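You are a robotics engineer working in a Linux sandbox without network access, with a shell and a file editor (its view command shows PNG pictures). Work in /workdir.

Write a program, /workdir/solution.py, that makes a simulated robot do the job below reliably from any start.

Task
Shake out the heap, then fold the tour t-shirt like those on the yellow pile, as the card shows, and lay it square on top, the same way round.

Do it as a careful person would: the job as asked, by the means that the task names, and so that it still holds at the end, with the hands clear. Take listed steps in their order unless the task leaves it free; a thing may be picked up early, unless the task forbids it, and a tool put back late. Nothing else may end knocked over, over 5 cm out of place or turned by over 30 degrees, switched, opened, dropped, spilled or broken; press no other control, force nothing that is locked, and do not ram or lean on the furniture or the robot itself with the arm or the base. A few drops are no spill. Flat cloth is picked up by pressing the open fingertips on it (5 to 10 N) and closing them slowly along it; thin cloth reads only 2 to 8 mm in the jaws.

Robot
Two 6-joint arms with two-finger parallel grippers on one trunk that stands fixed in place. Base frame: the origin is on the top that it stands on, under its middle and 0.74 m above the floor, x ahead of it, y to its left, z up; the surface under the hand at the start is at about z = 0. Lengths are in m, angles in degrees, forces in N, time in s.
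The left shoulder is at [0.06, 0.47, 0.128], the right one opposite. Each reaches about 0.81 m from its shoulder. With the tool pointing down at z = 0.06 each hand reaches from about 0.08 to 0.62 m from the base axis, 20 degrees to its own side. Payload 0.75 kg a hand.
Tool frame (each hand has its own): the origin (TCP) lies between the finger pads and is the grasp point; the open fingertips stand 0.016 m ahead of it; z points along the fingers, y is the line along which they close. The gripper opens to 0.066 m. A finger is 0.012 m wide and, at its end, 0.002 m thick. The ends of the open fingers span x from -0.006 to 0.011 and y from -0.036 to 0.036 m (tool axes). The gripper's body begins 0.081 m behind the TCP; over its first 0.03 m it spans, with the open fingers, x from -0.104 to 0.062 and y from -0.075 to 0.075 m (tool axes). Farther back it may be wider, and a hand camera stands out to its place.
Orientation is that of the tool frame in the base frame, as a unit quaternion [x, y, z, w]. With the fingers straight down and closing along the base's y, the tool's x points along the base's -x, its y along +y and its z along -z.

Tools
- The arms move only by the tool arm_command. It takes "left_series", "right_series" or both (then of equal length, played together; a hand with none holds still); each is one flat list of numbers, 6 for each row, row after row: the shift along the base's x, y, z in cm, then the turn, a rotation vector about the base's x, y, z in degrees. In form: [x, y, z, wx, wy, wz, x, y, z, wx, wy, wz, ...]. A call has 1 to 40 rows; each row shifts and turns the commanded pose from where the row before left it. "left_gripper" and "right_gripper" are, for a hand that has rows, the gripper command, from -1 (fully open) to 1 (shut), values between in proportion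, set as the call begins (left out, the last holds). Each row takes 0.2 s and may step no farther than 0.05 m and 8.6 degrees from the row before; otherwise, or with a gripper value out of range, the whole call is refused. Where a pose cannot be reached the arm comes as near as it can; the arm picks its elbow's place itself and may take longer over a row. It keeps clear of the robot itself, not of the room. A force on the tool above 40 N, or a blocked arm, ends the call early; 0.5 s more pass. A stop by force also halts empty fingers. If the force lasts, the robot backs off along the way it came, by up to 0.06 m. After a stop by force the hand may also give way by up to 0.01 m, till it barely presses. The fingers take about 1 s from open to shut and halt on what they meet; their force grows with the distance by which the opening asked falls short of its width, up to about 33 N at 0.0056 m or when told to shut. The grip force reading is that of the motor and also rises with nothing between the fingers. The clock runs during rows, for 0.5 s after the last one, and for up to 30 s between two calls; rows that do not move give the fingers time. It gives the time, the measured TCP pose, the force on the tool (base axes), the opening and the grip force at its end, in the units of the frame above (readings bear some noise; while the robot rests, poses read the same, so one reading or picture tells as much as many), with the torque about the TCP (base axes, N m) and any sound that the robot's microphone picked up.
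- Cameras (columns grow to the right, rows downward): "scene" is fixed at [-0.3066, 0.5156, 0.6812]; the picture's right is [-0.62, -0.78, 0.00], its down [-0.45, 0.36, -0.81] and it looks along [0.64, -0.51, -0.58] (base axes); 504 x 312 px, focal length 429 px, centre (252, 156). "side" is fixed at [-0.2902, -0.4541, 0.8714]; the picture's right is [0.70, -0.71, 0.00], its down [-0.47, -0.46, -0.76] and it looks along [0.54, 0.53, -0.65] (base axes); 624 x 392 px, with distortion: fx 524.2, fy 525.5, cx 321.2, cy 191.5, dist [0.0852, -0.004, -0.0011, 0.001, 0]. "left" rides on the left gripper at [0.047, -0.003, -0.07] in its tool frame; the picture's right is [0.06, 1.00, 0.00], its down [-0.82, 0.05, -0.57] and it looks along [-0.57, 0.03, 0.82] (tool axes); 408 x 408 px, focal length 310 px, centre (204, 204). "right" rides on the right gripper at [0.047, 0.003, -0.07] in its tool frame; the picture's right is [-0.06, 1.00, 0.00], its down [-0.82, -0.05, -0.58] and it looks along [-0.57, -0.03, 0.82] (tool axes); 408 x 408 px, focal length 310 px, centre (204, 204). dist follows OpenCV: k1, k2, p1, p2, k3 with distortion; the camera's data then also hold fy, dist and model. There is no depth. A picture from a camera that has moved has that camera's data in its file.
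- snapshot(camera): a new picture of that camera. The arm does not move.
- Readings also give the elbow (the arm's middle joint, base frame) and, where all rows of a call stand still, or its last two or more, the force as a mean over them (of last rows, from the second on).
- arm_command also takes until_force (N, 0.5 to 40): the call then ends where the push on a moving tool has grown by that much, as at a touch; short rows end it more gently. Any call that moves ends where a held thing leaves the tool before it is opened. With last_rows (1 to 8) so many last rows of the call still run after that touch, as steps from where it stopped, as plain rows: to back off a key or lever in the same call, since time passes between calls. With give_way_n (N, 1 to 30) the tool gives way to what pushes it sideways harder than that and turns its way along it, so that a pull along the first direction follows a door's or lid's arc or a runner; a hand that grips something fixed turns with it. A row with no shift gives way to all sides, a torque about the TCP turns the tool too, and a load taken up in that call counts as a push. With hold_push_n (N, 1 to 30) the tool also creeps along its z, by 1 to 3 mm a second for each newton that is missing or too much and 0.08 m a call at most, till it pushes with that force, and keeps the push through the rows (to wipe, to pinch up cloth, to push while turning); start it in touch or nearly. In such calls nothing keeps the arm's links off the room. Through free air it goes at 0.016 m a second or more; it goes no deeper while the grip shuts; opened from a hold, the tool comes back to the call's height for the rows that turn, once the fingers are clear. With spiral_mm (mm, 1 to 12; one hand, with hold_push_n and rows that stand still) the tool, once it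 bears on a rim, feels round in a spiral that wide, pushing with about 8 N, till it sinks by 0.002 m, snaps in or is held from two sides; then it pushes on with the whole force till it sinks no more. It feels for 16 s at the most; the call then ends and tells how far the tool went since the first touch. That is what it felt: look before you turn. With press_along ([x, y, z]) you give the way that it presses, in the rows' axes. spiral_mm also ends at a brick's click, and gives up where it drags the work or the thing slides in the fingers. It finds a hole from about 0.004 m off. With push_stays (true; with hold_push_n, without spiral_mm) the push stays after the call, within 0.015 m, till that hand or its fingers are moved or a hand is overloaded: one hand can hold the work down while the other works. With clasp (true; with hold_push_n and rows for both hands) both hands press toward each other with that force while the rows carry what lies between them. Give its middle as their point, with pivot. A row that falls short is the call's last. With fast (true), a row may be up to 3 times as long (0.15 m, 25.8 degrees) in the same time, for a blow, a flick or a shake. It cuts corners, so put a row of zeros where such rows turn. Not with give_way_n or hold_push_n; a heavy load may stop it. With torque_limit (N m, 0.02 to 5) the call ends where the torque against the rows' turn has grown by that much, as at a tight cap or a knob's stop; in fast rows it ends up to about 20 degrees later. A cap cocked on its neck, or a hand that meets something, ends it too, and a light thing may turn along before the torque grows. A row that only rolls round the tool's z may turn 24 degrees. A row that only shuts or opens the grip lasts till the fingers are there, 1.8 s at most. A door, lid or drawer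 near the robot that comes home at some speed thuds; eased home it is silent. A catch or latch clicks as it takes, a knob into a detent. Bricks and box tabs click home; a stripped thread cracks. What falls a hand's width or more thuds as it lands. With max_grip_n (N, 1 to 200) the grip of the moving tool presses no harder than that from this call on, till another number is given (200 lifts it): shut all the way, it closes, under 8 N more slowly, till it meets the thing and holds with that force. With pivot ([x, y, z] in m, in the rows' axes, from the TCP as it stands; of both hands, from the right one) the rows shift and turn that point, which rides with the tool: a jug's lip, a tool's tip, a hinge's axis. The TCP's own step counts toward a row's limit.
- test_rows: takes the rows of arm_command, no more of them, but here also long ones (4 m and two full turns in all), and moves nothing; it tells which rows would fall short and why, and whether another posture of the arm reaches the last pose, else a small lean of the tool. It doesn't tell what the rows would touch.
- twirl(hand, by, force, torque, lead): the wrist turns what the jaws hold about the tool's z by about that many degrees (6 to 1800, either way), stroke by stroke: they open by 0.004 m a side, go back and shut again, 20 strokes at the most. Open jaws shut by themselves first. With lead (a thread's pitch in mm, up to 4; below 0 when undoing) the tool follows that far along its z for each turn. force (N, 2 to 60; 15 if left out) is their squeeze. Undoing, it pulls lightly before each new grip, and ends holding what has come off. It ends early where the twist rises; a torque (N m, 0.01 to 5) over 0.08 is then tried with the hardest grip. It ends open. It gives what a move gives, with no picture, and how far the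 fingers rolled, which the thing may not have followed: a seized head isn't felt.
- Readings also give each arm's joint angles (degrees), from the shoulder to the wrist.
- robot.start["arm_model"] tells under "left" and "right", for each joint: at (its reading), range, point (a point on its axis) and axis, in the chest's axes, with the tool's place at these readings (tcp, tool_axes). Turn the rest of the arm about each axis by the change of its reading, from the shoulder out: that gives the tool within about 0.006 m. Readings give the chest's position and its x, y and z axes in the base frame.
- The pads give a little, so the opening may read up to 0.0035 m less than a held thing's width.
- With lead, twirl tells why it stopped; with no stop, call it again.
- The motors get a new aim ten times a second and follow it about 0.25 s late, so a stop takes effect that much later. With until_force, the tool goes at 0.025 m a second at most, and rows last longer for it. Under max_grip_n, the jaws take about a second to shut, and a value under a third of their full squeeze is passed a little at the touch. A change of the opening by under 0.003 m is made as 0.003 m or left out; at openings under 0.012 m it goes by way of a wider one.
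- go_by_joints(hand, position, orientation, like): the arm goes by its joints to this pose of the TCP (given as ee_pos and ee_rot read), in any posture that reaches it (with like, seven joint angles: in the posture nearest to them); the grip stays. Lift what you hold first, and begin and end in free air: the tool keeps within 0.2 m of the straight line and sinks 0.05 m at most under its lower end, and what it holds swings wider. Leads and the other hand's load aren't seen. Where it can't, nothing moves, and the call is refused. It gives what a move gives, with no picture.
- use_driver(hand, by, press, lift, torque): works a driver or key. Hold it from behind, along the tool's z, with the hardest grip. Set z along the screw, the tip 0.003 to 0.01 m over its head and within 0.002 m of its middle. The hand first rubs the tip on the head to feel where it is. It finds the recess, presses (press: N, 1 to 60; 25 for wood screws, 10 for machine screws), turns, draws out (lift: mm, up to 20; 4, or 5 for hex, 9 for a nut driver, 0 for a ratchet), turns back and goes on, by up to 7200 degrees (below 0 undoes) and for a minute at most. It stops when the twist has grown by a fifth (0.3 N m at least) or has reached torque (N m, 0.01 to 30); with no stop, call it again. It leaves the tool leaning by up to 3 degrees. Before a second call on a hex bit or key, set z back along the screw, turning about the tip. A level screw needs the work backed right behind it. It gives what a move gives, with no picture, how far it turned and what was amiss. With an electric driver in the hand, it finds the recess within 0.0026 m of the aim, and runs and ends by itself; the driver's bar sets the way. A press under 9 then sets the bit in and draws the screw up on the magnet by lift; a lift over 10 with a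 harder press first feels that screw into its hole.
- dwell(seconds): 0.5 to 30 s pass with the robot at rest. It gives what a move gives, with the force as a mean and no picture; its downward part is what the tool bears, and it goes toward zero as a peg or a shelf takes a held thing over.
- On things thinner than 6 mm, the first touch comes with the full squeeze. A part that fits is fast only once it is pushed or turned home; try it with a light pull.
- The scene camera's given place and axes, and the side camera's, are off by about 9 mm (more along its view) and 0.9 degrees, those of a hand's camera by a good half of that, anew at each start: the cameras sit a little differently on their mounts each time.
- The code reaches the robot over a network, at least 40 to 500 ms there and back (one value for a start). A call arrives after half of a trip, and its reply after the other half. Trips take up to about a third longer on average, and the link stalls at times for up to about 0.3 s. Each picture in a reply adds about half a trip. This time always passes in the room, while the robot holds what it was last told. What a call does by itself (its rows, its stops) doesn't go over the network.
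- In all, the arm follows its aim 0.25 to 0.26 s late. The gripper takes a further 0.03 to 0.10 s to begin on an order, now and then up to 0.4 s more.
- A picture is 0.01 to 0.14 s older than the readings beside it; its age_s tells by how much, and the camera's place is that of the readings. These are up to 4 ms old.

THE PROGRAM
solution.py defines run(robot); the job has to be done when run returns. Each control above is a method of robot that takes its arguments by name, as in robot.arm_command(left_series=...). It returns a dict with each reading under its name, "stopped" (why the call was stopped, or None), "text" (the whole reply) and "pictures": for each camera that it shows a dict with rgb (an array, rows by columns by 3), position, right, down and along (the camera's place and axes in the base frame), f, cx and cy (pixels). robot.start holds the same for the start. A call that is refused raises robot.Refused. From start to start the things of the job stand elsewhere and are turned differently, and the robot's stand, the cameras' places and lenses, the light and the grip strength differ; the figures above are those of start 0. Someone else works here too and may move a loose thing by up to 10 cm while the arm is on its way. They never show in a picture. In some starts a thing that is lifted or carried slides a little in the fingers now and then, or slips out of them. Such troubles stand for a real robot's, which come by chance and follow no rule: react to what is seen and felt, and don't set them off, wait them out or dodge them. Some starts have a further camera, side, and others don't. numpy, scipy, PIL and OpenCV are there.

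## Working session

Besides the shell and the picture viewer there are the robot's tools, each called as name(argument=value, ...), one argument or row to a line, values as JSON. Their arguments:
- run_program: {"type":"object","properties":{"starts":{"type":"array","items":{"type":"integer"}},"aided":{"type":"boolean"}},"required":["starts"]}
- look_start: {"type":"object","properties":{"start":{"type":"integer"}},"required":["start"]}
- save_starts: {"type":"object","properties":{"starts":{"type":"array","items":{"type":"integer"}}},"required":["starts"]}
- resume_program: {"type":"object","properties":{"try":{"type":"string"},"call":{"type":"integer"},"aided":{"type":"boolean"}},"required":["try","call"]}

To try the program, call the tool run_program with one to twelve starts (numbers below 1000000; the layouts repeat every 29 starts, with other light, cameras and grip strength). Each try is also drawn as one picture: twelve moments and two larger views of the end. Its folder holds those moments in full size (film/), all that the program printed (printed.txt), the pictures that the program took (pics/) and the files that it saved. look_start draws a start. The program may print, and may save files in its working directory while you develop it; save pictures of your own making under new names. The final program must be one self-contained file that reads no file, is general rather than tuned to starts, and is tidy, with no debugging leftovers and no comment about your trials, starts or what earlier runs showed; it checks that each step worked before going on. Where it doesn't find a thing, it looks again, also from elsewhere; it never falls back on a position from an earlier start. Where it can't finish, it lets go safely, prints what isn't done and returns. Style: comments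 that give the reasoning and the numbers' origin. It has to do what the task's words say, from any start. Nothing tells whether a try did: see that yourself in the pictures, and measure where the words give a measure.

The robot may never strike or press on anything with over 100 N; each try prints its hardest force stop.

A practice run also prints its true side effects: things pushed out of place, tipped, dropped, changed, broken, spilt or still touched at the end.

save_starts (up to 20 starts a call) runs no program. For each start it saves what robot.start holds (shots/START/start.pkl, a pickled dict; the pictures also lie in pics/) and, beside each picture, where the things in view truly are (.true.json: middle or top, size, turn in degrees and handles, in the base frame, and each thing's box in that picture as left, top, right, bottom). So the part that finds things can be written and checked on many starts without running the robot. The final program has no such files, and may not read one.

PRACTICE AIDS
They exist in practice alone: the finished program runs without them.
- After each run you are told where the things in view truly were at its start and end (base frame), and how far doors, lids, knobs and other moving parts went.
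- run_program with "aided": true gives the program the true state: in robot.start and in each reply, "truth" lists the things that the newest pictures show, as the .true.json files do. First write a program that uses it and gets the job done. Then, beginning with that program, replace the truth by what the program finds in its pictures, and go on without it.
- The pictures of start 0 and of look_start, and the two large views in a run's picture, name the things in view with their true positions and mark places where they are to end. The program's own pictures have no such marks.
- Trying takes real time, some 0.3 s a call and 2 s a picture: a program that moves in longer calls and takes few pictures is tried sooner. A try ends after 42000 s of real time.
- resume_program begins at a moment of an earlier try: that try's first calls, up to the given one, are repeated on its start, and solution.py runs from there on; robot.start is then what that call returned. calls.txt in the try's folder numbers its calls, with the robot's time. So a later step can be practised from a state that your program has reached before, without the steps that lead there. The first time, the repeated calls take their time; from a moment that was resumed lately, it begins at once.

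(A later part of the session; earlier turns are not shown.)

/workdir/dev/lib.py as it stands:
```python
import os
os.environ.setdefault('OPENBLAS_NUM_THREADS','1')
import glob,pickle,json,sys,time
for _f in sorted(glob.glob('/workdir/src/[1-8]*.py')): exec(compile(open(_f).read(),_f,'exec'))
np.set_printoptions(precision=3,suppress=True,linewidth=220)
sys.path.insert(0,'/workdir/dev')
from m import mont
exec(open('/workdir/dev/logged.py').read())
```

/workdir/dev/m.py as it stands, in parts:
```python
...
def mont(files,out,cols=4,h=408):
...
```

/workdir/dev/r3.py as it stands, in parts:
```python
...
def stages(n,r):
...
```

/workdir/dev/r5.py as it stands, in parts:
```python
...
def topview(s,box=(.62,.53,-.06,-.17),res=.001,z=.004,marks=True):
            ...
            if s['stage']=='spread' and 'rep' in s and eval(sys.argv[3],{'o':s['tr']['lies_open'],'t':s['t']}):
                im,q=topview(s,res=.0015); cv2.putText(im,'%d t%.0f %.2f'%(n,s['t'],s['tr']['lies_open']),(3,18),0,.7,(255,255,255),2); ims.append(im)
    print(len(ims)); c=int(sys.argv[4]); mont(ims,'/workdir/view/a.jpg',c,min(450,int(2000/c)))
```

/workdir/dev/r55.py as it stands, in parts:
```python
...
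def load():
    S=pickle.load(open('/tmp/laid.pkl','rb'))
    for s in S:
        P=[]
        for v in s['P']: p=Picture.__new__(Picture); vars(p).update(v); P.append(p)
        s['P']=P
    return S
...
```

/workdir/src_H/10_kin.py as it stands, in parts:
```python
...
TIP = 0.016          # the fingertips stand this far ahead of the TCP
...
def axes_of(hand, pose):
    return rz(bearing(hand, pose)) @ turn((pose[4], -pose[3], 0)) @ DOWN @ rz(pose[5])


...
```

```bash
cd /workdir/dev; cat fake.py; cat tryB.py
```

```text
"""Fake robot round the stand-in cloth."""
from lib import *
from cloth import Cloth,raster,normals,PAT
from scipy.spatial.transform import Slerp
class Refused(Exception): pass
def box(c,R,h):
    v=np.array([[i,j,k] for i in(-1,1) for j in(-1,1) for k in(-1,1)])*h@R.T+c
    return v,np.array([[0,1,3],[0,3,2],[4,6,7],[4,7,5],[0,4,5],[0,5,1],[2,3,7],[2,7,6],[0,2,6],[0,6,4],[1,5,7],[1,7,3]])
def rod(a,b,r):
    z=unit(b-a); x=unit(np.cross(z,[.3,.1,1.01])); return box((a+b)/2,np.c_[x,np.cross(z,x),z],[r,r,length(b-a)/2])
def things(n):
    d={}
    for f in sorted(glob.glob(f'/workdir/shots/{n}/pics/*.true.json')):
        for t in json.load(open(f))['things']:
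            k=t['name']
            if k not in d or (k.startswith('folded') and t['centre'][2]>d[k]['centre'][2]): d[k]=t
    r=np.random.default_rng(n)
    if 'folding card' not in d: d['folding card']=dict(name='folding card',centre=[r.uniform(.59,.64),r.uniform(-.13,.06),.133] if n!=22 else [-.4,0,.133],yaw=r.uniform(-100,-80))
    return d
def segdist(a,b,c,d):
    t=np.linspace(0,1,7)[:,None]; p=a+(b-a)*t; r=p-c; e=d-c; return length(r-np.clip(r@e/(e@e+1e-12),0,1)[:,None]*e).min()
class Fake:
    Refused=Refused
    def __init__(s,n,seed=0,aided=True,side=True,film=False,flat=None,miss=0,**kw):
        s.rng=rng=np.random.default_rng(seed*100+n); s.st=st=pickle.load(open(f'/workdir/shots/{n}/start.pkl','rb')); s.th=things(n); s.aided=aided; s.miss=miss
        s.c=c=kw.get("cloth") or Cloth(**kw); s.t=0; s.lat=.15; s.warn={}; s.grabs=[]; s.film=[] if film else None; s.tf=0
        p=s.th['folded tour t-shirt']; s.pile=np.array(p['centre'][:2]),p['yaw']; k=s.th['folding card']; s.card=np.array(k['centre'][:2]),k['yaw']
        c.BOX.np[:7]=[*s.pile[0],*toward(p['yaw'])[:2],.10-.012,.115-.012,.04-.012]
        s.cmd={h:(np.array(st[h+'_ee_pos']),Rotation.from_quat(st[h+'_ee_rot']).as_matrix()) for h in HANDS}
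        s.q={h:joints(h,*s.cmd[h]) for h in HANDS}; s.hist={h:[s.q[h]]*8 for h in HANDS}; s.w={h:.066 for h in HANDS}; s.wt=dict(s.w); s.pin={h:None for h in HANDS}; s.f={h:0 for h in HANDS}
        s.now={h:links(h,s.q[h]) for h in HANDS}
        g=cv2.resize(rng.normal(size=(60,700)).astype(np.float32),(1400,1400),interpolation=cv2.INTER_CUBIC); s.woodtex=1+.035*g.T
        s.cast={k:np.exp(rng.normal(size=3)*.03)*rng.uniform(.8,1.15) for k in('left','right','scene','side')}
        s.cams=[k for k in st['pictures'] if side or k!='side']
        if flat is not None: c.flat(*flat); c.run(30)
        else:
            hc=np.array(s.th['tour t-shirt']['centre'][:2]); c.flat((0,0),rng.uniform(0,360),rng.choice([-1,1])); i=rng.integers(len(c.T)); c.x[:,:2]+=hc-c.x[c.T[i],:2].mean(0); bx=c.BOX.np[0]; c.BOX.np[0]=9
            tri,w,_=c.cast(np.r_[hc,1],np.r_[hc,-1]); now=(c.x[c.T[tri]]*w[...,None]).sum(1)
            for d,T in(((0,0,.55),1),((0,0,0),1.),((0,0,-.43),.8)):
                m=int(T*250); c.pins(tri,w,now,now+d,m); c.run(m); now=now+d
            c.NC.np[1]=0; c.run(150); c.x[:,:2]+=hc-c.x[:,:2].mean(0); c.BOX.np[0]=bx
        s.start=s.reply(); s.start['pictures']={k:s.picture(k) for k in s.cams}
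    def truth(s):
        c=s.c; x=c.x.astype(float); m=np.zeros((400,400),np.uint8)
        for t in np.round((x[c.T][...,:2]-x[:,:2].mean(0))*500+200).astype(np.int32): cv2.fillConvexPoly(m,t,1)
        return [dict(name='tour t-shirt',centre=x.mean(0).tolist(),top_z=x[:,2].max(),own_corners=x[c.corners].tolist(),neck=x[c.neckv].mean(0).tolist(),lies_open=m.sum()*4e-6/(c.area/c.layers))]+[s.th[k] for k in('folded tour t-shirt','folding card')]
    def reply(s):
        r={'time_s':round(s.t,1),'stopped':None,'text':'','pictures':{},'left_joint angles':[0]*7,'right_joint angles':[0]*7}
        for h in HANDS:
            _,_,p,R=s.now[h]; r[h+'_ee_pos']=p.tolist(); r[h+'_ee_rot']=Rotation.from_matrix(R).as_quat().tolist(); r[h+'_force']=[0,0,s.f[h]]
            r[h+'_width']=max(s.w[h],0 if s.pin[h] is None else .002); r[h+'_gripper_force']=25. if s.w[h]<.001 else 0.
        if s.aided: r['truth']=s.truth()
        return r
    def note(s,k,v):
        if v>s.warn.get(k,(0,))[0]: s.warn[k]=(round(float(v),3),round(s.t,1))
    def caps(s,h):
        e,w,p,R=s.now[h]; L=lambda *v:p+R@v
        return [(SHOULDER[h],e,.04),(e,w,.035),(w,L(0,0,-.11),.04),(L(0,-.055,-.1),L(0,.055,-.1),.022),(L(.045,0,-.075),L(-.085,0,-.1),.02),(L(0,0,-.07),L(0,0,-.01),.012)]
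    def check(s):
        C={h:s.caps(h) for h in HANDS}; R=rz(s.card[1])
        for h in HANDS:
            for i,(a,b,r) in enumerate(C[h]):
                if i: s.note(h+' post',r+.025-segdist(a,b,np.zeros(3),UP)); s.note(h+' table',r-min(a[2],b[2]))
                if i>2: s.note(h+' own base',r+.07-segdist(a,b,SHOULDER[h]*[1,1,0],SHOULDER[h]))
                p=(np.linspace(a,b,4)-at(s.card[0],0))@R; d=np.c_[abs(p[:,0])-.21,(abs(p[:,1])-.0965*(1-p[:,2]/.265))*.94,p[:,2]-.265]; s.note(h+' card',r-length(np.maximum(d,0)).min())
        for a,b,r in C['left'][1:]:
            for c,d,q in C['right'][1:]: s.note('arms',r+q-segdist(a,b,c,d))
    def grab(s,h):
        _,_,p,R=s.now[h]; w=s.w[h]; c=s.c; got=[]
        for x in(-.003,.007):
            for y in(-1,1): got.append(c.cast(p+R@[x,y*w/2,-.03],p+R@[x,y*w/2,TIP+.003])[:2])
            got.append(c.cast(p+R@[x,-w/2,.006],p+R@[x,w/2,.006])[:2])
        if sum(len(g[0]) for g in got)==0 or p[2]<.03:
            for x in(-.003,.007):
                for y in np.linspace(0,1,8)[::-1]:
                    g=[c.cast(p+R@[x,k*y*w/2,-.03],p+R@[x,k*y*w/2,TIP+.003])[:2] for k in(-1,1)]
                    if sum(len(a[0]) for a in g):
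                        if y<1: got+=g
                        break
        tri=np.concatenate([g[0] for g in got])[:60]; W=np.vstack([g[1] for g in got])[:60]
        if len(tri):
            u=(c.uv[c.T[tri]]*W[...,None]).sum(1); from scipy.cluster.hierarchy import fclusterdata
            g=fclusterdata(np.vstack([u,u[:1]]),.06,'distance')[:-1]; s.grabs.append('%s%s'%(h[0].upper(),''.join('(%d,%d)'%tuple(u[g==k].mean(0)*100) for k in set(g))))
        if len(tri) and s.rng.random()>=s.miss: s.pin[h]=[tri,W,((c.x[c.T[tri]]*W[...,None]).sum(1)-p)@R,w]
    def pinpos(s,h):
        tri,W,l,w0=s.pin[h]; _,_,p,R=s.now[h]; k=s.w[h]/w0; k2=.15+.85*k
        q=np.c_[l[:,0],l[:,1]*k2,TIP-.002+(l[:,2]-TIP+.002)*(.7+.3*k)]@R.T+p; q[:,2]=np.maximum(q[:,2],.002); return q
    def step(s,aim=None):
        c=s.c; old={h:s.pinpos(h) for h in HANDS if s.pin[h]}
        for h in HANDS:
            s.hist[h]=s.hist[h][1:]+[aim[h] if aim and h in aim else s.hist[h][-1]]; s.q[h]=s.q[h]+(s.hist[h][0]-s.q[h])*.18
            e,w,p,R=links(h,s.q[h]); s.w[h]+=np.clip(s.wt[h]-s.w[h],-.00132,.00132); low=(p+fingertips(R,s.w[h]))[:,2].min()
            s.f[h]=max(-low,0)*1700; s.note(h+' force',s.f[h]-20); s.now[h]=e,w,p+UP*max(-low,0),R
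            if s.pin[h] and s.wt[h]>.004 and s.w[h]>.012: s.pin[h]=None; s.damp=12
        H=[h for h in HANDS if s.pin[h]]
        if H: c.pins(np.concatenate([s.pin[h][0] for h in H]),np.vstack([s.pin[h][1] for h in H]),np.vstack([old[h] for h in H]),np.vstack([s.pinpos(h) for h in H]),5)
        else: c.NC.np[1]=0
        if len(H)==2:
            a,b=[(c.uv[c.T[s.pin[h][0]]]*s.pin[h][1][...,None]).sum(1) for h in H]; s.note('overstretch',length(s.now['left'][2]-s.now['right'][2])-length(a[:,None]-b).min()-.03)
        ob=[(np.zeros(3),UP,.025),(np.zeros(3),UP*.001,.05),(at(SHOULDER['left'],-.02),at(SHOULDER['left'],.03),.085)]+[k for h in HANDS for k in s.caps(h)[2:5]]
        R=rz(s.card[1]); ob+=[(at(s.card[0],z)-R[:,0]*.18,at(s.card[0],z)+R[:,0]*.18,r) for z,r in((.02,.085),(.12,.05),(.2,.025))]
        for i,(a,b,r) in enumerate(ob): c.OB.np[i]=[*a,*(b-a),r,1/((b-a)@(b-a))]
        c.NC.np[2]=len(ob)
        if getattr(s,'damp',0)>0:
            s.damp-=1; v=c.V.np; v*=np.minimum(1,.12/(length(v)+1e-9))[:,None]; c.PR.np[5]=0
            if not H:
                for _ in range(4): c.run(1); v*=np.minimum(1,.12/(length(v)+1e-9))[:,None]
                c.run(1); s.t+=.02; s.awake=25; return
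        if H or abs(c.V.np).mean()>.0015 or s.t<.1 or getattr(s,'awake',0)>0: c.run(5); s.awake=25 if H else getattr(s,'awake',0)-1
        s.t+=.02
        if s.film is not None and s.t>s.tf and(H or s.awake>0): s.tf=s.t+s.fdt; s.film.append(s.overview())
    fdt=1.0
    def overview(s):
        ims=[]
        for pos,look in(((.3,.1,1.25),(.3001,.1,0)),((-.8,.1,.55),(.3,.1,.25))):
            z=unit(np.subtract(look,pos)); x=np.array([0,-1.,0]); im=s.render(np.array(pos),np.c_[x,np.cross(z,x),z],300,120,85,240,170,None); ims.append(im[...,::-1].clip(0,255).astype(np.uint8))
        im=np.vstack(ims); cv2.putText(im,'%.1f'%s.t,(2,12),0,.45,(255,255,255),1); return im
    def idle(s,T):
        for _ in range(round(T/.02)): s.step()
    def test_rows(s,**k):
        s.idle(.1); return {'text':'every row is in reach','stopped':None}
    def arm_command(s,fast=False,**k):
        rows={h:np.reshape(k[h+'_series'],(-1,6)) for h in HANDS if h+'_series' in k}; n={len(r) for r in rows.values()}
        if len(n)!=1 or not 1<=max(n)<=40: raise Refused('rows')
        for h,r in rows.items():
            if length(r[:,:3]).max()>5*(3 if fast else 1) or length(r[:,3:]).max()>8.6*(3 if fast else 1): raise Refused('step')
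            if h+'_gripper' in k:
                if abs(k[h+'_gripper'])>1: raise Refused('grip')
                s.wt[h]=(1-k[h+'_gripper'])*.033
                if s.wt[h]<.004 and s.w[h]>.01 and not s.pin[h]: s.grab(h)
        for i in range(max(n)):
            a={h:s.hist[h][-1] for h in rows}; b={}
            for h,r in rows.items():
                s.cmd[h]=s.cmd[h][0]+r[i,:3]/100,turn(r[i,3:])@s.cmd[h][1]; q=joints(h,*s.cmd[h]); b[h]=np.clip(q,JOINT_LOW,JOINT_HIGH)
                s.note(h+' short',length(links(h,b[h])[2]-s.cmd[h][0])-.003); s.note(h+' limit',abs(b[h]-q).max()); s.note(h+' jump',abs(b[h]-a[h]).max()-45)
            for j in range(10): s.step({h:a[h]+(b[h]-a[h])*(j+1)/10 for h in rows})
            s.check()
        s.idle(.5); r=s.reply(); s.idle(s.lat); return r
    def snapshot(s,camera):
        r={'pictures':{camera:s.picture(camera)}}
        if s.aided: r['truth']=s.truth()
        s.idle(s.lat*1.5); return r
    def picture(s,k):
        d=dict(s.st['pictures'][k]); d.pop('dist',None); d.pop('fy',None)
        if k in HANDS:
            _,_,p,R=s.now[k]; d['position']=p+R@MOUNT[k][0]; d['right'],d['down'],d['along']=(R@MOUNT[k][1]).T
        u,_,vt=np.linalg.svd(np.column_stack([d['right'],d['down'],d['along']])); h,w=d['rgb'].shape[:2]
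        im=s.render(np.array(d['position']),u@vt,d['f'],d['cx'],d['cy'],w,h,k)
        d['rgb']=(blur(im*s.cast[k],.7)+s.rng.normal(size=im.shape)*1.5).clip(0,255).astype(np.uint8); return d
    def render(s,pos,R,f,cx,cy,w,h,cam):
        c=s.c; parts=[(c.x.astype(float),c.T)]; Rp=rz(s.pile[1]); Rc=rz(s.card[1]); C=at(s.card[0],0)
        parts.append(box(at(s.pile[0],.02),Rp,[.099,.115,.02]))
        parts.append((np.array([[i*.21,j*.0965,0 if j else .265] for j in(-1,0,1) for i in(-1,1)])@Rc.T+C,np.array([[0,1,3],[0,3,2],[2,3,5],[2,5,4]])))
        parts+=[rod(np.zeros(3),UP*.7,.018),rod(np.zeros(3),UP*.04,.042)]
        for k in HANDS:
            e,wr,p,A=s.now[k]; parts+=[rod(at(SHOULDER[k],0),at(SHOULDER[k],.1),.075),rod(SHOULDER[k],e,.03),rod(e,wr,.025)]
            if k!=cam: parts+=[rod(wr,p-A[:,2]*.1,.03),box(p-A[:,2]*.1,A,[.025,.07,.018]),box(p+A@[-.02,0,-.095],A,[.08,.02,.018])]
            for y in(-1,1):
                o=max(s.w[k],.002)/2; parts.append((np.array([[-.004,y*o,TIP],[.008,y*o,TIP],[.016,y*o,-.05],[-.02,y*o,-.05],[0,y*(o+.025),-.05]])@A.T+p,np.array([[0,1,2],[0,2,3],[1,2,4],[0,1,4],[0,3,4]])))
        off=np.cumsum([0]+[len(v) for v,_ in parts]); X=np.vstack([v for v,_ in parts]); T=np.vstack([t+o for (_,t),o in zip(parts,off)]); kind=np.concatenate([[i]*len(t) for i,(_,t) in enumerate(parts)])
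        p=(X-pos)@R; iz=np.where(p[:,2]>.005,1/np.maximum(p[:,2],.005),-1); ID,u,v,z=raster(p[:,:2]*f*abs(iz)[:,None]+[cx-.5,cy-.5],iz,T,w,h)
        yy,xx=np.mgrid[:h,:w]; d=np.dstack([(xx-cx+.5)/f,(yy-cy+.5)/f,np.ones((h,w))])@R.T; g=pos+d*(-pos[2]/np.minimum(d[...,2],-1e-4))[...,None]
        on=(g[...,0]>-.08)&(g[...,0]<.72)&(g[...,1]>-.85)&(g[...,1]<.55)
        im=np.where(on[...,None],cv2.remap(s.woodtex,((g[...,0]+.2)*900).astype(np.float32),((g[...,1]+.9)*900).astype(np.float32),1)[...,None]*[168,122,80],[95.,84,78])
        m=ID>=0; t=ID[m]; W=np.c_[1-u[m]-v[m],u[m],v[m]]; fn=normals(X,T); vn=np.zeros_like(X)
        for j in range(3): np.add.at(vn,c.T[:,j],fn[:len(c.T)])
        k=kind[t]; col=np.tile([42.,40,40],(len(t),1)); n=fn[t]; cl=k==0; tc=c.T[t[cl]]; n[cl]=unit(unit((unit(vn)[tc]*W[cl,:,None]).sum(1))+.7*n[cl]); n*=-np.sign((n*d[m]).sum(1))[:,None]
        Y=np.array([198.,136,48]); col[k<2]=Y; col[k==2]=[215,205,200]
        def ink(sel,r,ok):
            i=np.nonzero(sel)[0]; col[i[ok&(r<.04)]]=[70,55,45]; col[i[ok&(r<.012)]]=[215,195,165]
        uv=(c.uv[tc]*W[cl,:,None]).sum(1); out=(fn[t[cl]]*d[m][cl]).sum(1)<0; ink(cl,length(uv-[0,c.pat['print_v']]),(c.TF[t[cl]]>0)&out); col[np.nonzero(cl)[0][~out]]*=1-.2*(c.layers-1)
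        P=((X[T[t[k==1]]]*W[k==1,:,None]).sum(1)-at(s.pile[0],0))@Rp; ink(k==1,length(P[:,:2]-[0,-.032]),P[:,2]>.039)
        im[m]=col*(.5+.5*np.maximum(n@unit([.25,.3,.9]),0))[:,None]
        return im
# tryB.py gofile "[starts]" : the dev runner on the stand-in
from ex import *
import lib
def one(n):
    exec(open(sys.argv[1]).read(),vars(lib)); F=Fake(n%29,n//29); params(F,np.random.default_rng(n)); R=Logged(F,'/tmp/f%d.pkl'%n); vars(lib).update(lib.LANES.get(n,{})); lib.BOTH_HALVES=0; lib.JOB_SECONDS=200; lib.WIDTH_SLACK=.06; lib.SIZE_SLACK=.06
    try: lib.job(R)
    except Exception: R.note('error',text=traceback.format_exc())
    print(n,F.warn,flush=True)
with mp.Pool(2,maxtasksperchild=1) as p: p.map(one,eval(sys.argv[2]),1)
```

```bash
cd /workdir/dev; cat r63.py; cat r58.py; cat rl.py; cat logged.py; sed -n 1,269p ../src/40_see.py | grep -n "class \|def " 
```

```text
# hung picture + result, for chosen lays
from r45 import *
sel=eval(sys.argv[1]); cols=[]
for n,ts in sel:
    G=L(n,'025'); H=[]
    for k,t,w,a,rep in G:
        if k=='note' and a[0]=='cal': C=Calibration(rep['errors']); C.errors=rep['errors']
        if k=='snapshot' and a['camera']=='scene': pic=rep['pictures']['scene']
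        if k=='note' and a[0]=='tilt': T=rep['k']
        if k=='note' and a[0]=='hung': H.append((t,T,C.correct(Picture('scene',pic)),rep))
    S=[s for s in stages(n,'025') if s['stage']=='spread' and 'rep' in s]
    for t0 in ts:
        t,T,p,rep=[h for h in H if h[0]>t0][0]; s=[s for s in S if s['t']>t][0]; b=[s for s in S if s['t']<t][-1]
        im=cv2.resize(crop(p,np.array([.32,.11,.3]),.3),(330,330),interpolation=cv2.INTER_CUBIC); cv2.putText(im,'%d t%d T%d'%(n,t,T),(3,18),0,.7,(255,255,255),2)
        cols.append(np.vstack([cv2.resize(topview(b,res=.002)[0],(330,320)),im,cv2.resize(topview(s,res=.002)[0],(330,320))]))
cv2.imwrite('/workdir/view/a.jpg',np.hstack(cols))
from rl import *
def path(r,n,which):
    G=L(n,r); out=[]; k0=None; cnt=0
    for i,(k,t,w,a,rep) in enumerate(G):
        if k=='arm_command': 
            if 'left_series' in a and 'right_series' in a and len(a['left_series'])//6>=21 and rep['left_width']<.01 and rep['right_width']<.01 and rep['left_ee_pos'][2]<.06 and length(np.subtract(rep['left_ee_pos'],rep['right_ee_pos']))<.42:
                cnt+=1
                if cnt in which:
                    for h in HANDS:
                        s=np.reshape(a[h+'_series'],(-1,6))[:,:3]; p=np.cumsum(s,0); p=p-p[-1]+np.array(rep[h+'_ee_pos'])*100
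                        print(r,n,k0,h[0],' '.join('%.0f,%.0f,%.0f'%tuple(x) for x in np.vstack([p[0]-s[0],p[4::2]])))
        if k=='note' and a[0]=='tilt': k0=rep['k']
path('f',7,(1,3,5)); path('024',93,(1,))
from lib import *
def L(n,r='007'): return read_log(f'/workdir/runs/{r}_start{n}/log.pkl' if r[0]=='0' else f'/tmp/{r}{n}.pkl')
def lanes(r): return sorted(int(f.split('start')[-1].split('/')[0]) for f in glob.glob(f'/workdir/runs/{r}_start*/log.pkl'))
if __name__=='__main__':
  for n in eval(sys.argv[2]) if len(sys.argv)>2 else lanes(sys.argv[1]):
    G=L(n,sys.argv[1]); o=['== %d wall %.0f min sim %.0f:'%(n,(G[-1][2]-G[0][2])/60,G[-1][1])]
    for k,t,w,a,r in G:
        if k!='note':
            if r.get('stopped'): o.append('STOP(%s)'%r['stopped'][:40])
            if 'out of reach' in r.get('text',''): o.append('REACH')
            continue
        if a[0]=='cal': o.append('cal(%d,%.2f)'%(r['fit'][0],r['fit'][1]*1e3))
        if a[0]=='pinch': o.append('%.0f:P[%s]'%(t,' '.join('%s%.1f'%(h[0],r['w'][h]*1e3) for h in r['w'])))
        if a[0]=='look' and r['truth'] and a[1] not in('trail','hang','drag'): o.append('L[%s %.2f]'%(a[1][:5] if a[1]!='spread' else '',r['truth'].get('lies_open',-1)))
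        if a[0]=='spread': o.append('m%.2f%s%s'%(r['matched'],'^' if r['up'] else '','r%.1f'%r['rough'] if r.get('rough',9)<3 else ''))
        if a[0]=='trouble': o.append('T(%s)'%r['text'][:40])
        if a[0]=='say': o.append(str(a[1]))
        if a[0]=='error': o.append('|'.join(r['text'].strip().split('\n')[-4:]))
    print(*o)
import os,pickle,time
class Logged:
    """Wraps the robot: every call goes to log.pkl (a stream of pickles)."""
    def __init__(s,robot,path='log.pkl'):
        s.r=robot; s.start=robot.start; s.Refused=robot.Refused; s.f=open(path,'wb'); s.truth={}; s.t=0; s.until=1e18; s.put('start',{},robot.start)
    def put(s,kind,args,r):
        s.t=r.get('time_s',s.t); r=dict(r)
        for t in r.get('truth') or []:
            k=t['name']
            if not(k.startswith('folded') and t['centre'][2]<.02): s.truth[k]=t
        r['pictures']={k:{**p,'rgb':cv2.imencode('.jpg',np.ascontiguousarray(p['rgb']),[1,98,cv2.IMWRITE_JPEG_SAMPLING_FACTOR,cv2.IMWRITE_JPEG_SAMPLING_FACTOR_444])[1]} for k,p in (r.get('pictures') or {}).items()}
        pickle.dump((kind,s.t,time.time(),args,r),s.f); s.f.flush()
    def note(s,*a,**k):
        pickle.dump(('note',s.t,time.time(),a,k),s.f); s.f.flush()
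    def __getattr__(s,name):
        fn=getattr(s.r,name)
        def call(**k):
            if time.time()>s.until: raise TimeoutError('wall')
            r=fn(**k); s.put(name,k,r); return r
        return call
def read_log(path):
    f=open(path,'rb'); o=[]
    while True:
        try: e=pickle.load(f)
        except Exception: return o
        if e[0]!='note':
            for p in e[4]['pictures'].values(): p['rgb']=cv2.imdecode(p['rgb'],1)
        o.append(e)
7:def yellowness(rgb):
13:def polygon(corners):
19:def patches(mask):
26:def area(mask):
30:def distance_to(mask):
34:def sample(image, xy):
40:class Eyes:
43:    def __init__(self, arms):
48:    def snap(self, *names):
52:    def learn_wood(self, pictures):
60:    def excess(self, picture):
63:    def top(self, pictures, z=0.003):
66:    def prints(self, picture, z):
81:class Top:
84:    def __init__(self, views, z):
103:    def cloth_at(self, xy):
110:class Patch:
113:    def __init__(self, mask, top):
126:    def tip_toward(self, direction, near=None, within=np.inf):
131:    def farthest_from(self, xy):
134:    def nearest_to(self, xy):
137:    def outward_at(self, tip):
142:    def squareness(self, tip):
149:class Lie:
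152:    def __init__(self, origin, way):
156:    def place(self, uv):
159:    def local(self, xy):
163:def relief(pictures, lie, half, heights):
179:class Outline:
182:    def __init__(self, points, normals):
185:    def misses(self, lie, patch):
189:    def agreement(self, lie, patch):
193:    def refined(self, lie, patch, tolerances=(0.02, 0.014, 0.01, 0.01, 0.008, 0.008)):
205:class Shape(Outline):
209:    def __init__(self, half):
220:    def matched(self, lie, patch, weights=1.0):
224:    def likeness(self, lie, patch):
229:    def fitted(self, patch, ways):
249:class Oblong:
252:    def __init__(self, patch, way):
265:    def ends_at(self, across):
```

```bash
cd /workdir/dev; cat > r66.py <<'E'
# chains of lays: top views
from r5 import *
ims=[]
for r,n,sl in eval(sys.argv[1]):
    S=[s for s in stages(n,r) if s['stage']=='spread' and 'rep' in s][slice(*sl)]
    for s in S:
        im,q=topview(s,box=(.56,.50,-.03,-.12),res=.00125); cv2.putText(im,'%d t%.0f %.2f'%(n,s['t'],s['tr']['lies_open']),(3,18),0,.7,(255,255,255),2); ims.append(im)
print(len(ims)); mont(ims,'/workdir/view/a.jpg',4,470)
E
python3 r66.py "[('024',88,(1,5)),('024',101,(4,8)),('024',103,(2,6))]"
```

```text
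12
```

View /workdir/view/a.jpg

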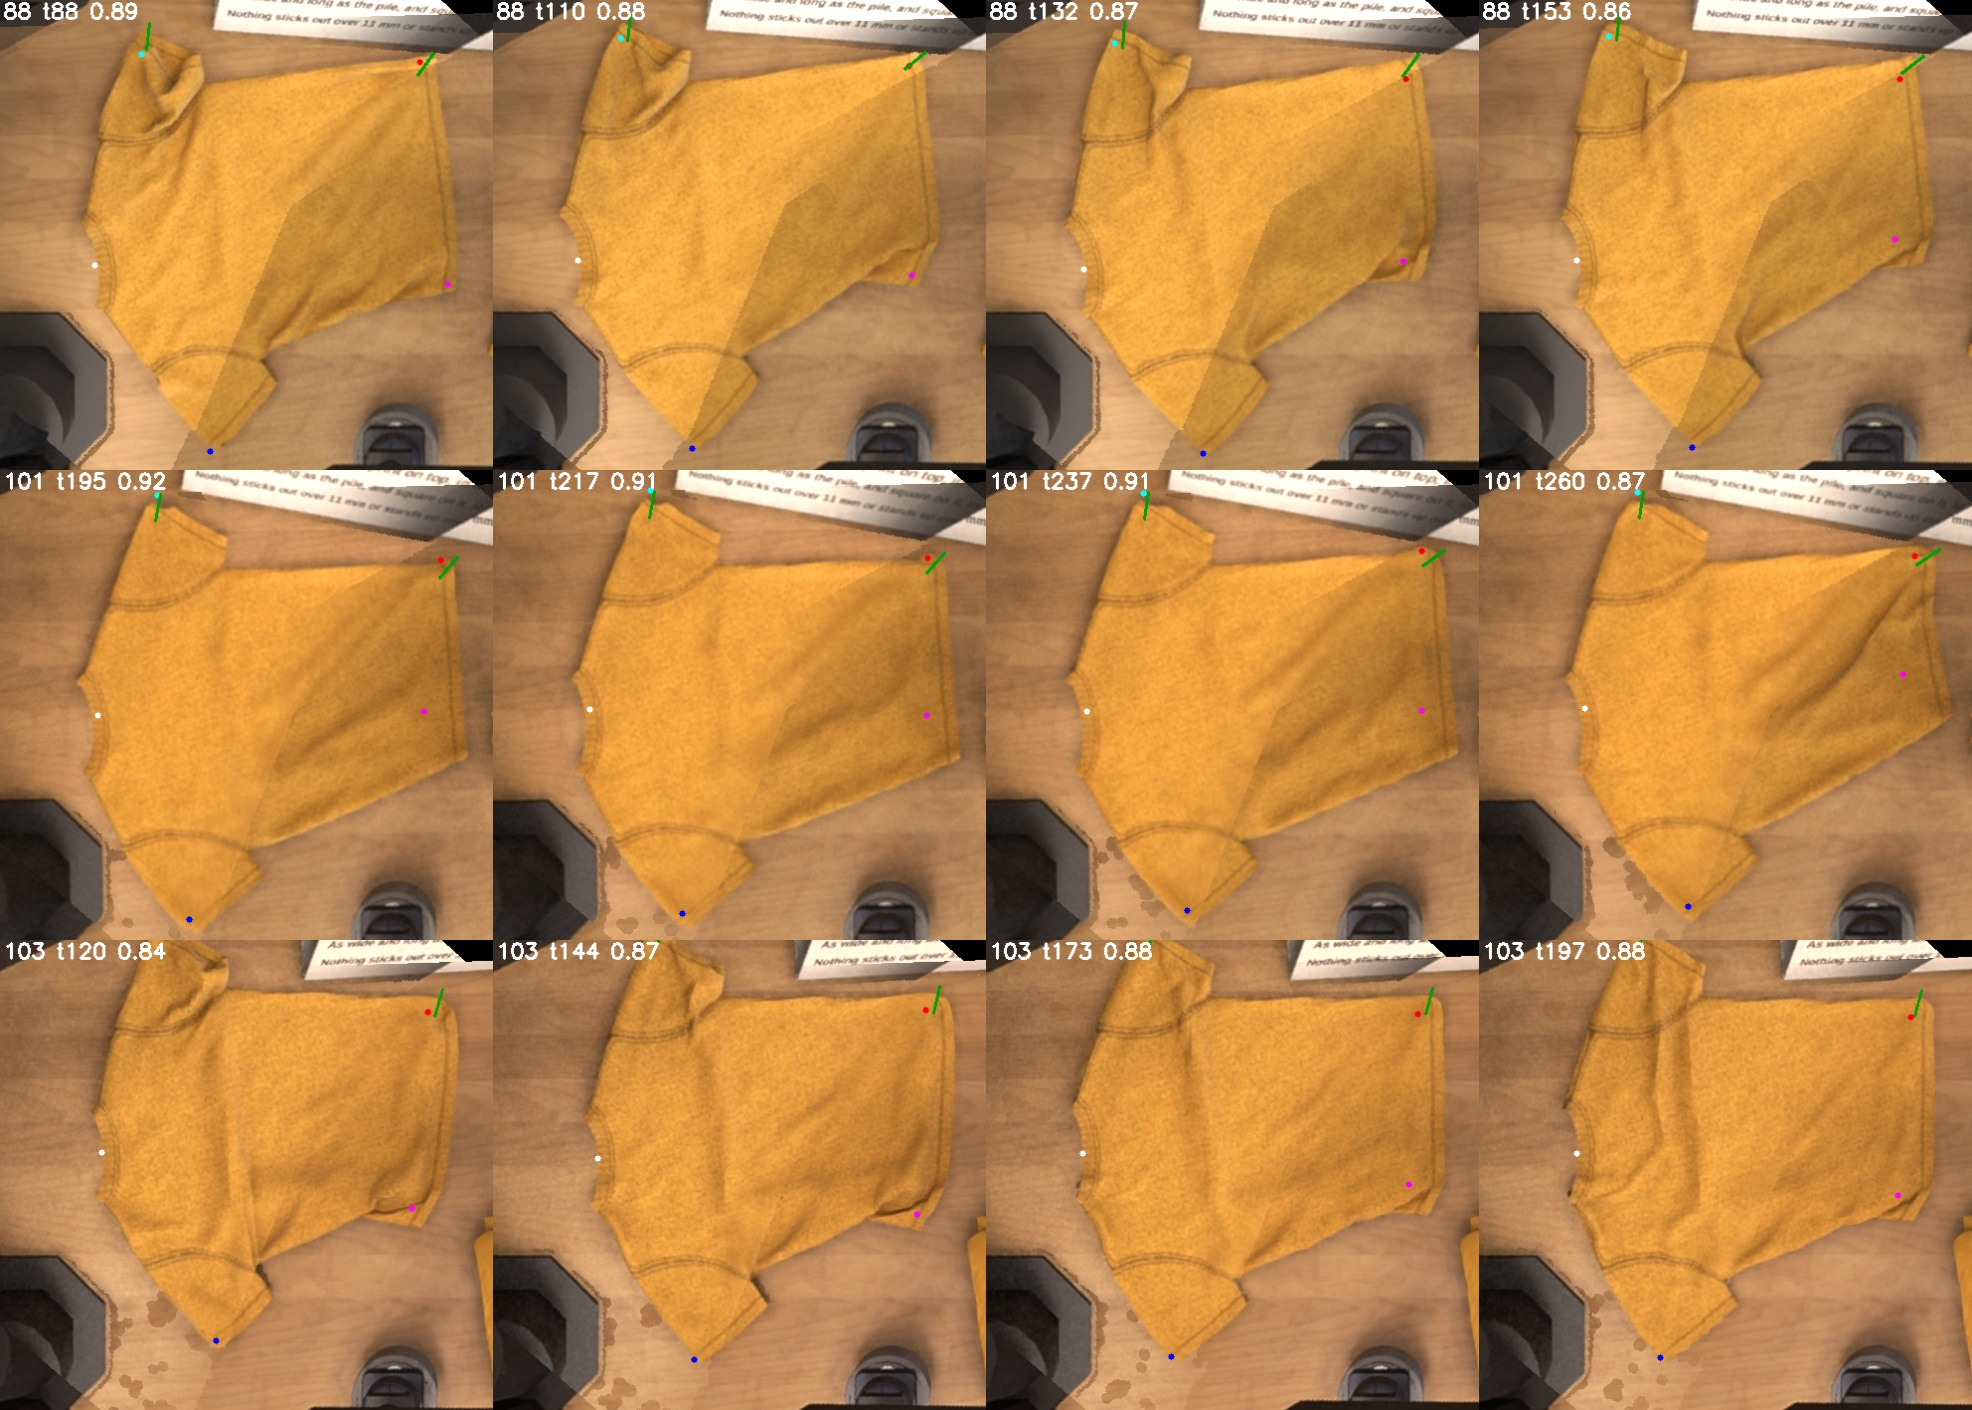

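```bash
cd /workdir/dev; cat > r67.py <<'E'
from r5 import *
out=pickle.load(open('/tmp/lays3.pkl','rb'))
for d in out:
    if d['hung'] is None or d['kind']=='first' or not d['hung']['truth'] or 'own_corners' not in d['hung']['truth']: continue
    i,j=d['ij']; C=np.array(d['hung']['truth']['own_corners']); p=d['hung']['pose']['right']; tip=p[:3]+TIP*axes_of('right',p)[:,2]
    print(d['n'],int(d['t']),d['kind'][0],'T',d['T'],'far',((C[j]-tip)*1e3).round(),'near',((C[1-j]-tip)*1e3).round(),'nsl',((C[5-i]-tip)*1e3).round(),'-> nh',d['nh'].round(),'fh',d['fh'].round(),'%.2f'%d['tr']['lies_open'])
E
python3 r67.py | sed 's/\. / /g;s/\.\]/]/g;s/  */ /g'
```

```text
117 185 s T 2 far [-5 10 4] near [ 6 75 -324] nsl [ -20 249 -342] -> nh [13 91] fh [-9 72] 0.66
117 223 s T 0 far [ 2 -43 -17] near [ 13 36 -350] nsl [ -21 269 -412] -> nh [-27 121] fh [-58 11] 0.84
117 366 s T 2 far [ 1 15 -3] near [ 20 99 -317] nsl [ 29 285 -341] -> nh [ 88 142] fh [-51 52] 0.77
117 389 s T 2 far [ 6 16 -2] near [ 26 76 -309] nsl [ -11 257 -348] -> nh [ 71 136] fh [-84 61] 0.78
117 469 s T 1 far [-0 27 -2] near [ 14 91 -332] nsl [ -25 297 -349] -> nh [ 60 106] fh [-58 76] 0.78
117 492 s T 0 far [ 22 26 -20] near [ 20 20 -343] nsl [ 19 245 -407] -> nh [56 92] fh [-89 12] 0.85
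121 118 f T 2 far [-11 -11 -11] near [ -28 64 -326] nsl [ -6 326 -346] -> nh [-9 19] fh [-17 0] 0.92
121 143 s T 1 far [-5 -8 -4] near [ -12 65 -329] nsl [ -5 371 -355] -> nh [14 10] fh [-4 -1] 0.97
121 414 s T 2 far [-2 3 -0] near [ 11 55 -319] nsl [ -50 312 -341] -> nh [-4 -0] fh [-5 9] 0.97
121 439 f T 2 far [ -2 -19 -16] near [ -4 79 -335] nsl [ -3 313 -347] -> nh [-15 9] fh [-4 -4] 0.98
123 115 s T 0 far [ 1 -11 -12] near [ -26 29 -334] nsl [ -12 335 -425] -> nh [9 6] fh [-8 -8] 0.88
123 141 s T 2 far [ 3 -9 -11] near [ -13 79 -313] nsl [ 18 336 -344] -> nh [31 25] fh [-3 1] 0.91
123 164 s T 2 far [-2 -7 -9] near [ 13 81 -323] nsl [ 5 350 -343] -> nh [ 6 11] fh [7 3] 0.94
123 568 s T 1 far [-0 -1 -5] near [ -16 74 -314] nsl [ 41 321 -350] -> nh [ 6 15] fh [-15 2] 0.95
123 591 f T 2 far [ -6 -16 -4] near [ -21 72 -319] nsl [ 33 334 -341] -> nh [3 4] fh [5 0] 0.87
124 143 s T 1 far [ 6 5 -13] near [ 29 102 -318] nsl [ -18 317 -347] -> nh [63 66] fh [-23 21] 0.85
124 165 s T 0 far [1 7 7] near [ 60 16 -311] nsl [ 12 317 -420] -> nh [125 53] fh [-4 23] 0.90
124 188 s T 1 far [ 4 23 -4] near [ 62 74 -290] nsl [ 11 354 -340] -> nh [159 69] fh [-27 42] 0.88
124 313 f T 1 far [ 2 -7 -16] near [ -2 67 -303] nsl [ -1 295 -307] -> nh [45 31] fh [-11 2] 0.83
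124 336 s T 2 far [ 5 -10 -9] near [ 35 94 -321] nsl [ -12 321 -324] -> nh [15 39] fh [ 7 10] 0.80
124 359 s T 2 far [ 5 8 -1] near [ 53 96 -305] nsl [ 13 327 -314] -> nh [147 89] fh [ 6 28] 0.74
124 433 s T 0 far [ 5 9 -15] near [ 30 31 -348] nsl [ -2 283 -407] -> nh [-57 168] fh [-82 69] 0.78
126 128 s T 2 far [-3 -1 -2] near [ -6 99 -308] nsl [ 6 314 -333] -> nh [-15 136] fh [-48 56] 0.76
126 153 s T 1 far [-1 14 -0] near [ 5 118 -314] nsl [ -4 313 -332] -> nh [ 8 124] fh [-29 68] 0.78
126 346 f T 1 far [ -7 -13 -5] near [ -25 47 -309] nsl [ 62 287 -350] -> nh [19 9] fh [-16 7] 0.92
126 371 s T 2 far [-2 7 4] near [ 38 83 -330] nsl [ -7 332 -347] -> nh [111 50] fh [ 2 15] 0.74
126 396 s T 1 far [-1 12 4] near [ 43 72 -319] nsl [ 6 336 -348] -> nh [107 34] fh [-6 31] 0.79
126 481 s T 2 far [18 15 1] near [ 45 49 -297] nsl [ -31 288 -358] -> nh [ 89 101] fh [-71 60] 0.79
126 506 s T 2 far [15 25 -8] near [ 62 52 -283] nsl [ -16 339 -351] -> nh [123 51] fh [-40 54] 0.77
127 132 f T 2 far [ 2 -14 -6] near [ -19 61 -320] nsl [ 40 306 -350] -> nh [8 2] fh [-10 2] 0.96
129 371 f T 0 far [ 7 -10 -12] near [ -19 2 -331] nsl [ 12 313 -422] -> nh [24 13] fh [-3 1] 0.96
130 183 s T 2 far [ 8 -11 -10] near [ 4 72 -333] nsl [ 21 348 -359] -> nh [23 -3] fh [ 12 -14] 0.81
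130 207 s T 1 far [10 -0 -4] near [ 33 87 -329] nsl [ 49 324 -348] -> nh [132 50] fh [13 1] 0.91
130 234 s T 2 far [ 7 5 -0] near [ 51 75 -319] nsl [ 22 313 -353] -> nh [183 75] fh [ 1 13] 0.89
130 439 s T 2 far [10 6 -0] near [ 10 72 -318] nsl [ -32 330 -335] -> nh [-7 19] fh [1 5] 0.93
130 480 f T 2 far [ 9 -4 -11] near [ -0 88 -336] nsl [ 53 316 -336] -> nh [ 4 21] fh [ -2 -12] 0.78
130 506 s T 0 far [ 6 -4 3] near [ 14 26 -342] nsl [ 6 317 -392] -> nh [ 1 22] fh [16 9] 0.82
130 531 s T 1 far [ 9 -0 1] near [ 41 64 -328] nsl [ 5 294 -351] -> nh [ 5 51] fh [-14 11] 0.87
130 558 s T 0 far [16 10 -7] near [ 40 14 -336] nsl [ -19 326 -410] -> nh [139 41] fh [-8 18] 0.88
133 243 s T 1 far [ 4 12 -8] near [ 47 55 -286] nsl [ -5 313 -345] -> nh [103 36] fh [-50 31] 0.89
133 265 s T 2 far [ -1 5 -17] near [ 54 58 -305] nsl [ -24 326 -360] -> nh [101 43] fh [-39 29] 0.88
133 344 s T 0 far [-10 22 -53] near [ -39 72 -254] nsl [ 22 321 -405] -> nh [18 61] fh [-129 30] 0.78
133 366 o T 2 far [-10 22 5] near [ 33 40 -303] nsl [ 31 276 -348] -> nh [102 58] fh [-51 54] 0.88
133 388 s T 2 far [-4 26 -6] near [ 51 54 -292] nsl [ 49 306 -345] -> nh [98 71] fh [-60 56] 0.87
133 411 s T 2 far [ -7 38 -15] near [ 53 51 -279] nsl [ 38 314 -343] -> nh [95 58] fh [-67 55] 0.88
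134 111 s T 1 far [ 2 -5 10] near [ 11 87 -316] nsl [ 23 339 -344] -> nh [4 5] fh [13 3] 0.82
134 133 s T 1 far [-1 3 8] near [ 34 91 -313] nsl [ 45 332 -344] -> nh [101 37] fh [-1 17] 0.80
134 209 s T 0 far [ 2 -13 -3] near [ -10 23 -331] nsl [ 16 309 -410] -> nh [-5 29] fh [ -5 -10] 0.80
134 232 s T 2 far [ 2 -3 -11] near [ 15 110 -325] nsl [ 3 311 -337] -> nh [-2 36] fh [-12 -4] 0.78
134 255 f T 2 far [ 2 -5 -4] near [ -9 0 -333] nsl [ 58 252 -337] -> nh [ 9 -1] fh [-3 14] 0.71
134 276 s T 0 far [ -3 -10 3] near [ -15 -36 -326] nsl [ 68 312 -414] -> nh [ 4 -0] fh [-8 18] 0.93
134 299 f T 1 far [ -1 -25 -6] near [ -38 56 -307] nsl [ 32 348 -351] -> nh [25 3] fh [-16 -7] 0.92
134 522 f T 2 far [ 4 -16 -12] near [ -21 55 -331] nsl [ 38 333 -364] -> nh [5 7] fh [-7 -1] 0.92
134 548 s T 1 far [ 8 -8 -10] near [ 4 85 -339] nsl [ -64 313 -346] -> nh [ 7 -1] fh [-4 -3] 0.94
134 570 s T 2 far [ 4 -11 3] near [ 6 66 -333] nsl [ 47 345 -357] -> nh [5 3] fh [11 -2] 0.96
136 112 f T 1 far [-0 -5 -2] near [ -4 73 -319] nsl [ 59 366 -316] -> nh [2 8] fh [12 14] 0.80
136 136 s T 2 far [ 10 -0 -13] near [ 56 94 -315] nsl [ 80 326 -329] -> nh [162 83] fh [-7 18] 0.81
136 158 s T 0 far [13 8 -9] near [ 66 36 -323] nsl [ -5 317 -392] -> nh [162 65] fh [-13 15] 0.79
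136 334 f T 2 far [ 2 0 -4] near [ -27 41 -314] nsl [ 62 276 -335] -> nh [21 5] fh [-2 3] 0.76
136 355 s T 2 far [ 2 -4 -3] near [ 4 79 -336] nsl [ 19 339 -334] -> nh [ 1 31] fh [7 7] 0.78
136 377 s T 2 far [ 2 8 -3] near [ 27 76 -330] nsl [ -4 335 -341] -> nh [85 52] fh [-5 23] 0.80
136 450 s T 2 far [ 5 -4 -13] near [ -7 94 -338] nsl [ 31 340 -355] -> nh [-6 31] fh [-12 -15] 0.79
136 472 s T 2 far [ 4 -14 -7] near [ 5 97 -327] nsl [ 21 304 -346] -> nh [-14 112] fh [-28 12] 0.81
136 545 s T 0 far [ 11 19 -19] near [ 79 33 -304] nsl [ 43 305 -407] -> nh [124 71] fh [-46 53] 0.82
136 572 s T 0 far [ 5 25 -20] near [ 54 10 -314] nsl [ 21 284 -427] -> nh [130 58] fh [-42 55] 0.85
137 111 s T 0 far [ 6 -5 -5] near [ 16 34 -338] nsl [ 18 324 -405] -> nh [8 8] fh [ 5 11] 0.85
137 133 f T 2 far [ 5 -7 -16] near [ -18 76 -321] nsl [ 78 288 -313] -> nh [19 6] fh [-1 6] 0.77
137 156 s T 1 far [ 2 -16 -11] near [ -17 74 -324] nsl [ 84 373 -319] -> nh [26 5] fh [4 4] 0.80
137 179 s T 2 far [ 5 -15 -12] near [ 1 82 -325] nsl [ 36 374 -328] -> nh [10 9] fh [8 4] 0.80
137 203 f T 2 far [ 3 1 -7] near [ -1 88 -325] nsl [ 0 338 -330] -> nh [-6 6] fh [-10 6] 0.81
137 226 f T 1 far [ 6 -14 -18] near [ -38 70 -318] nsl [ 44 356 -363] -> nh [ 5 26] fh [-18 3] 0.92
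```

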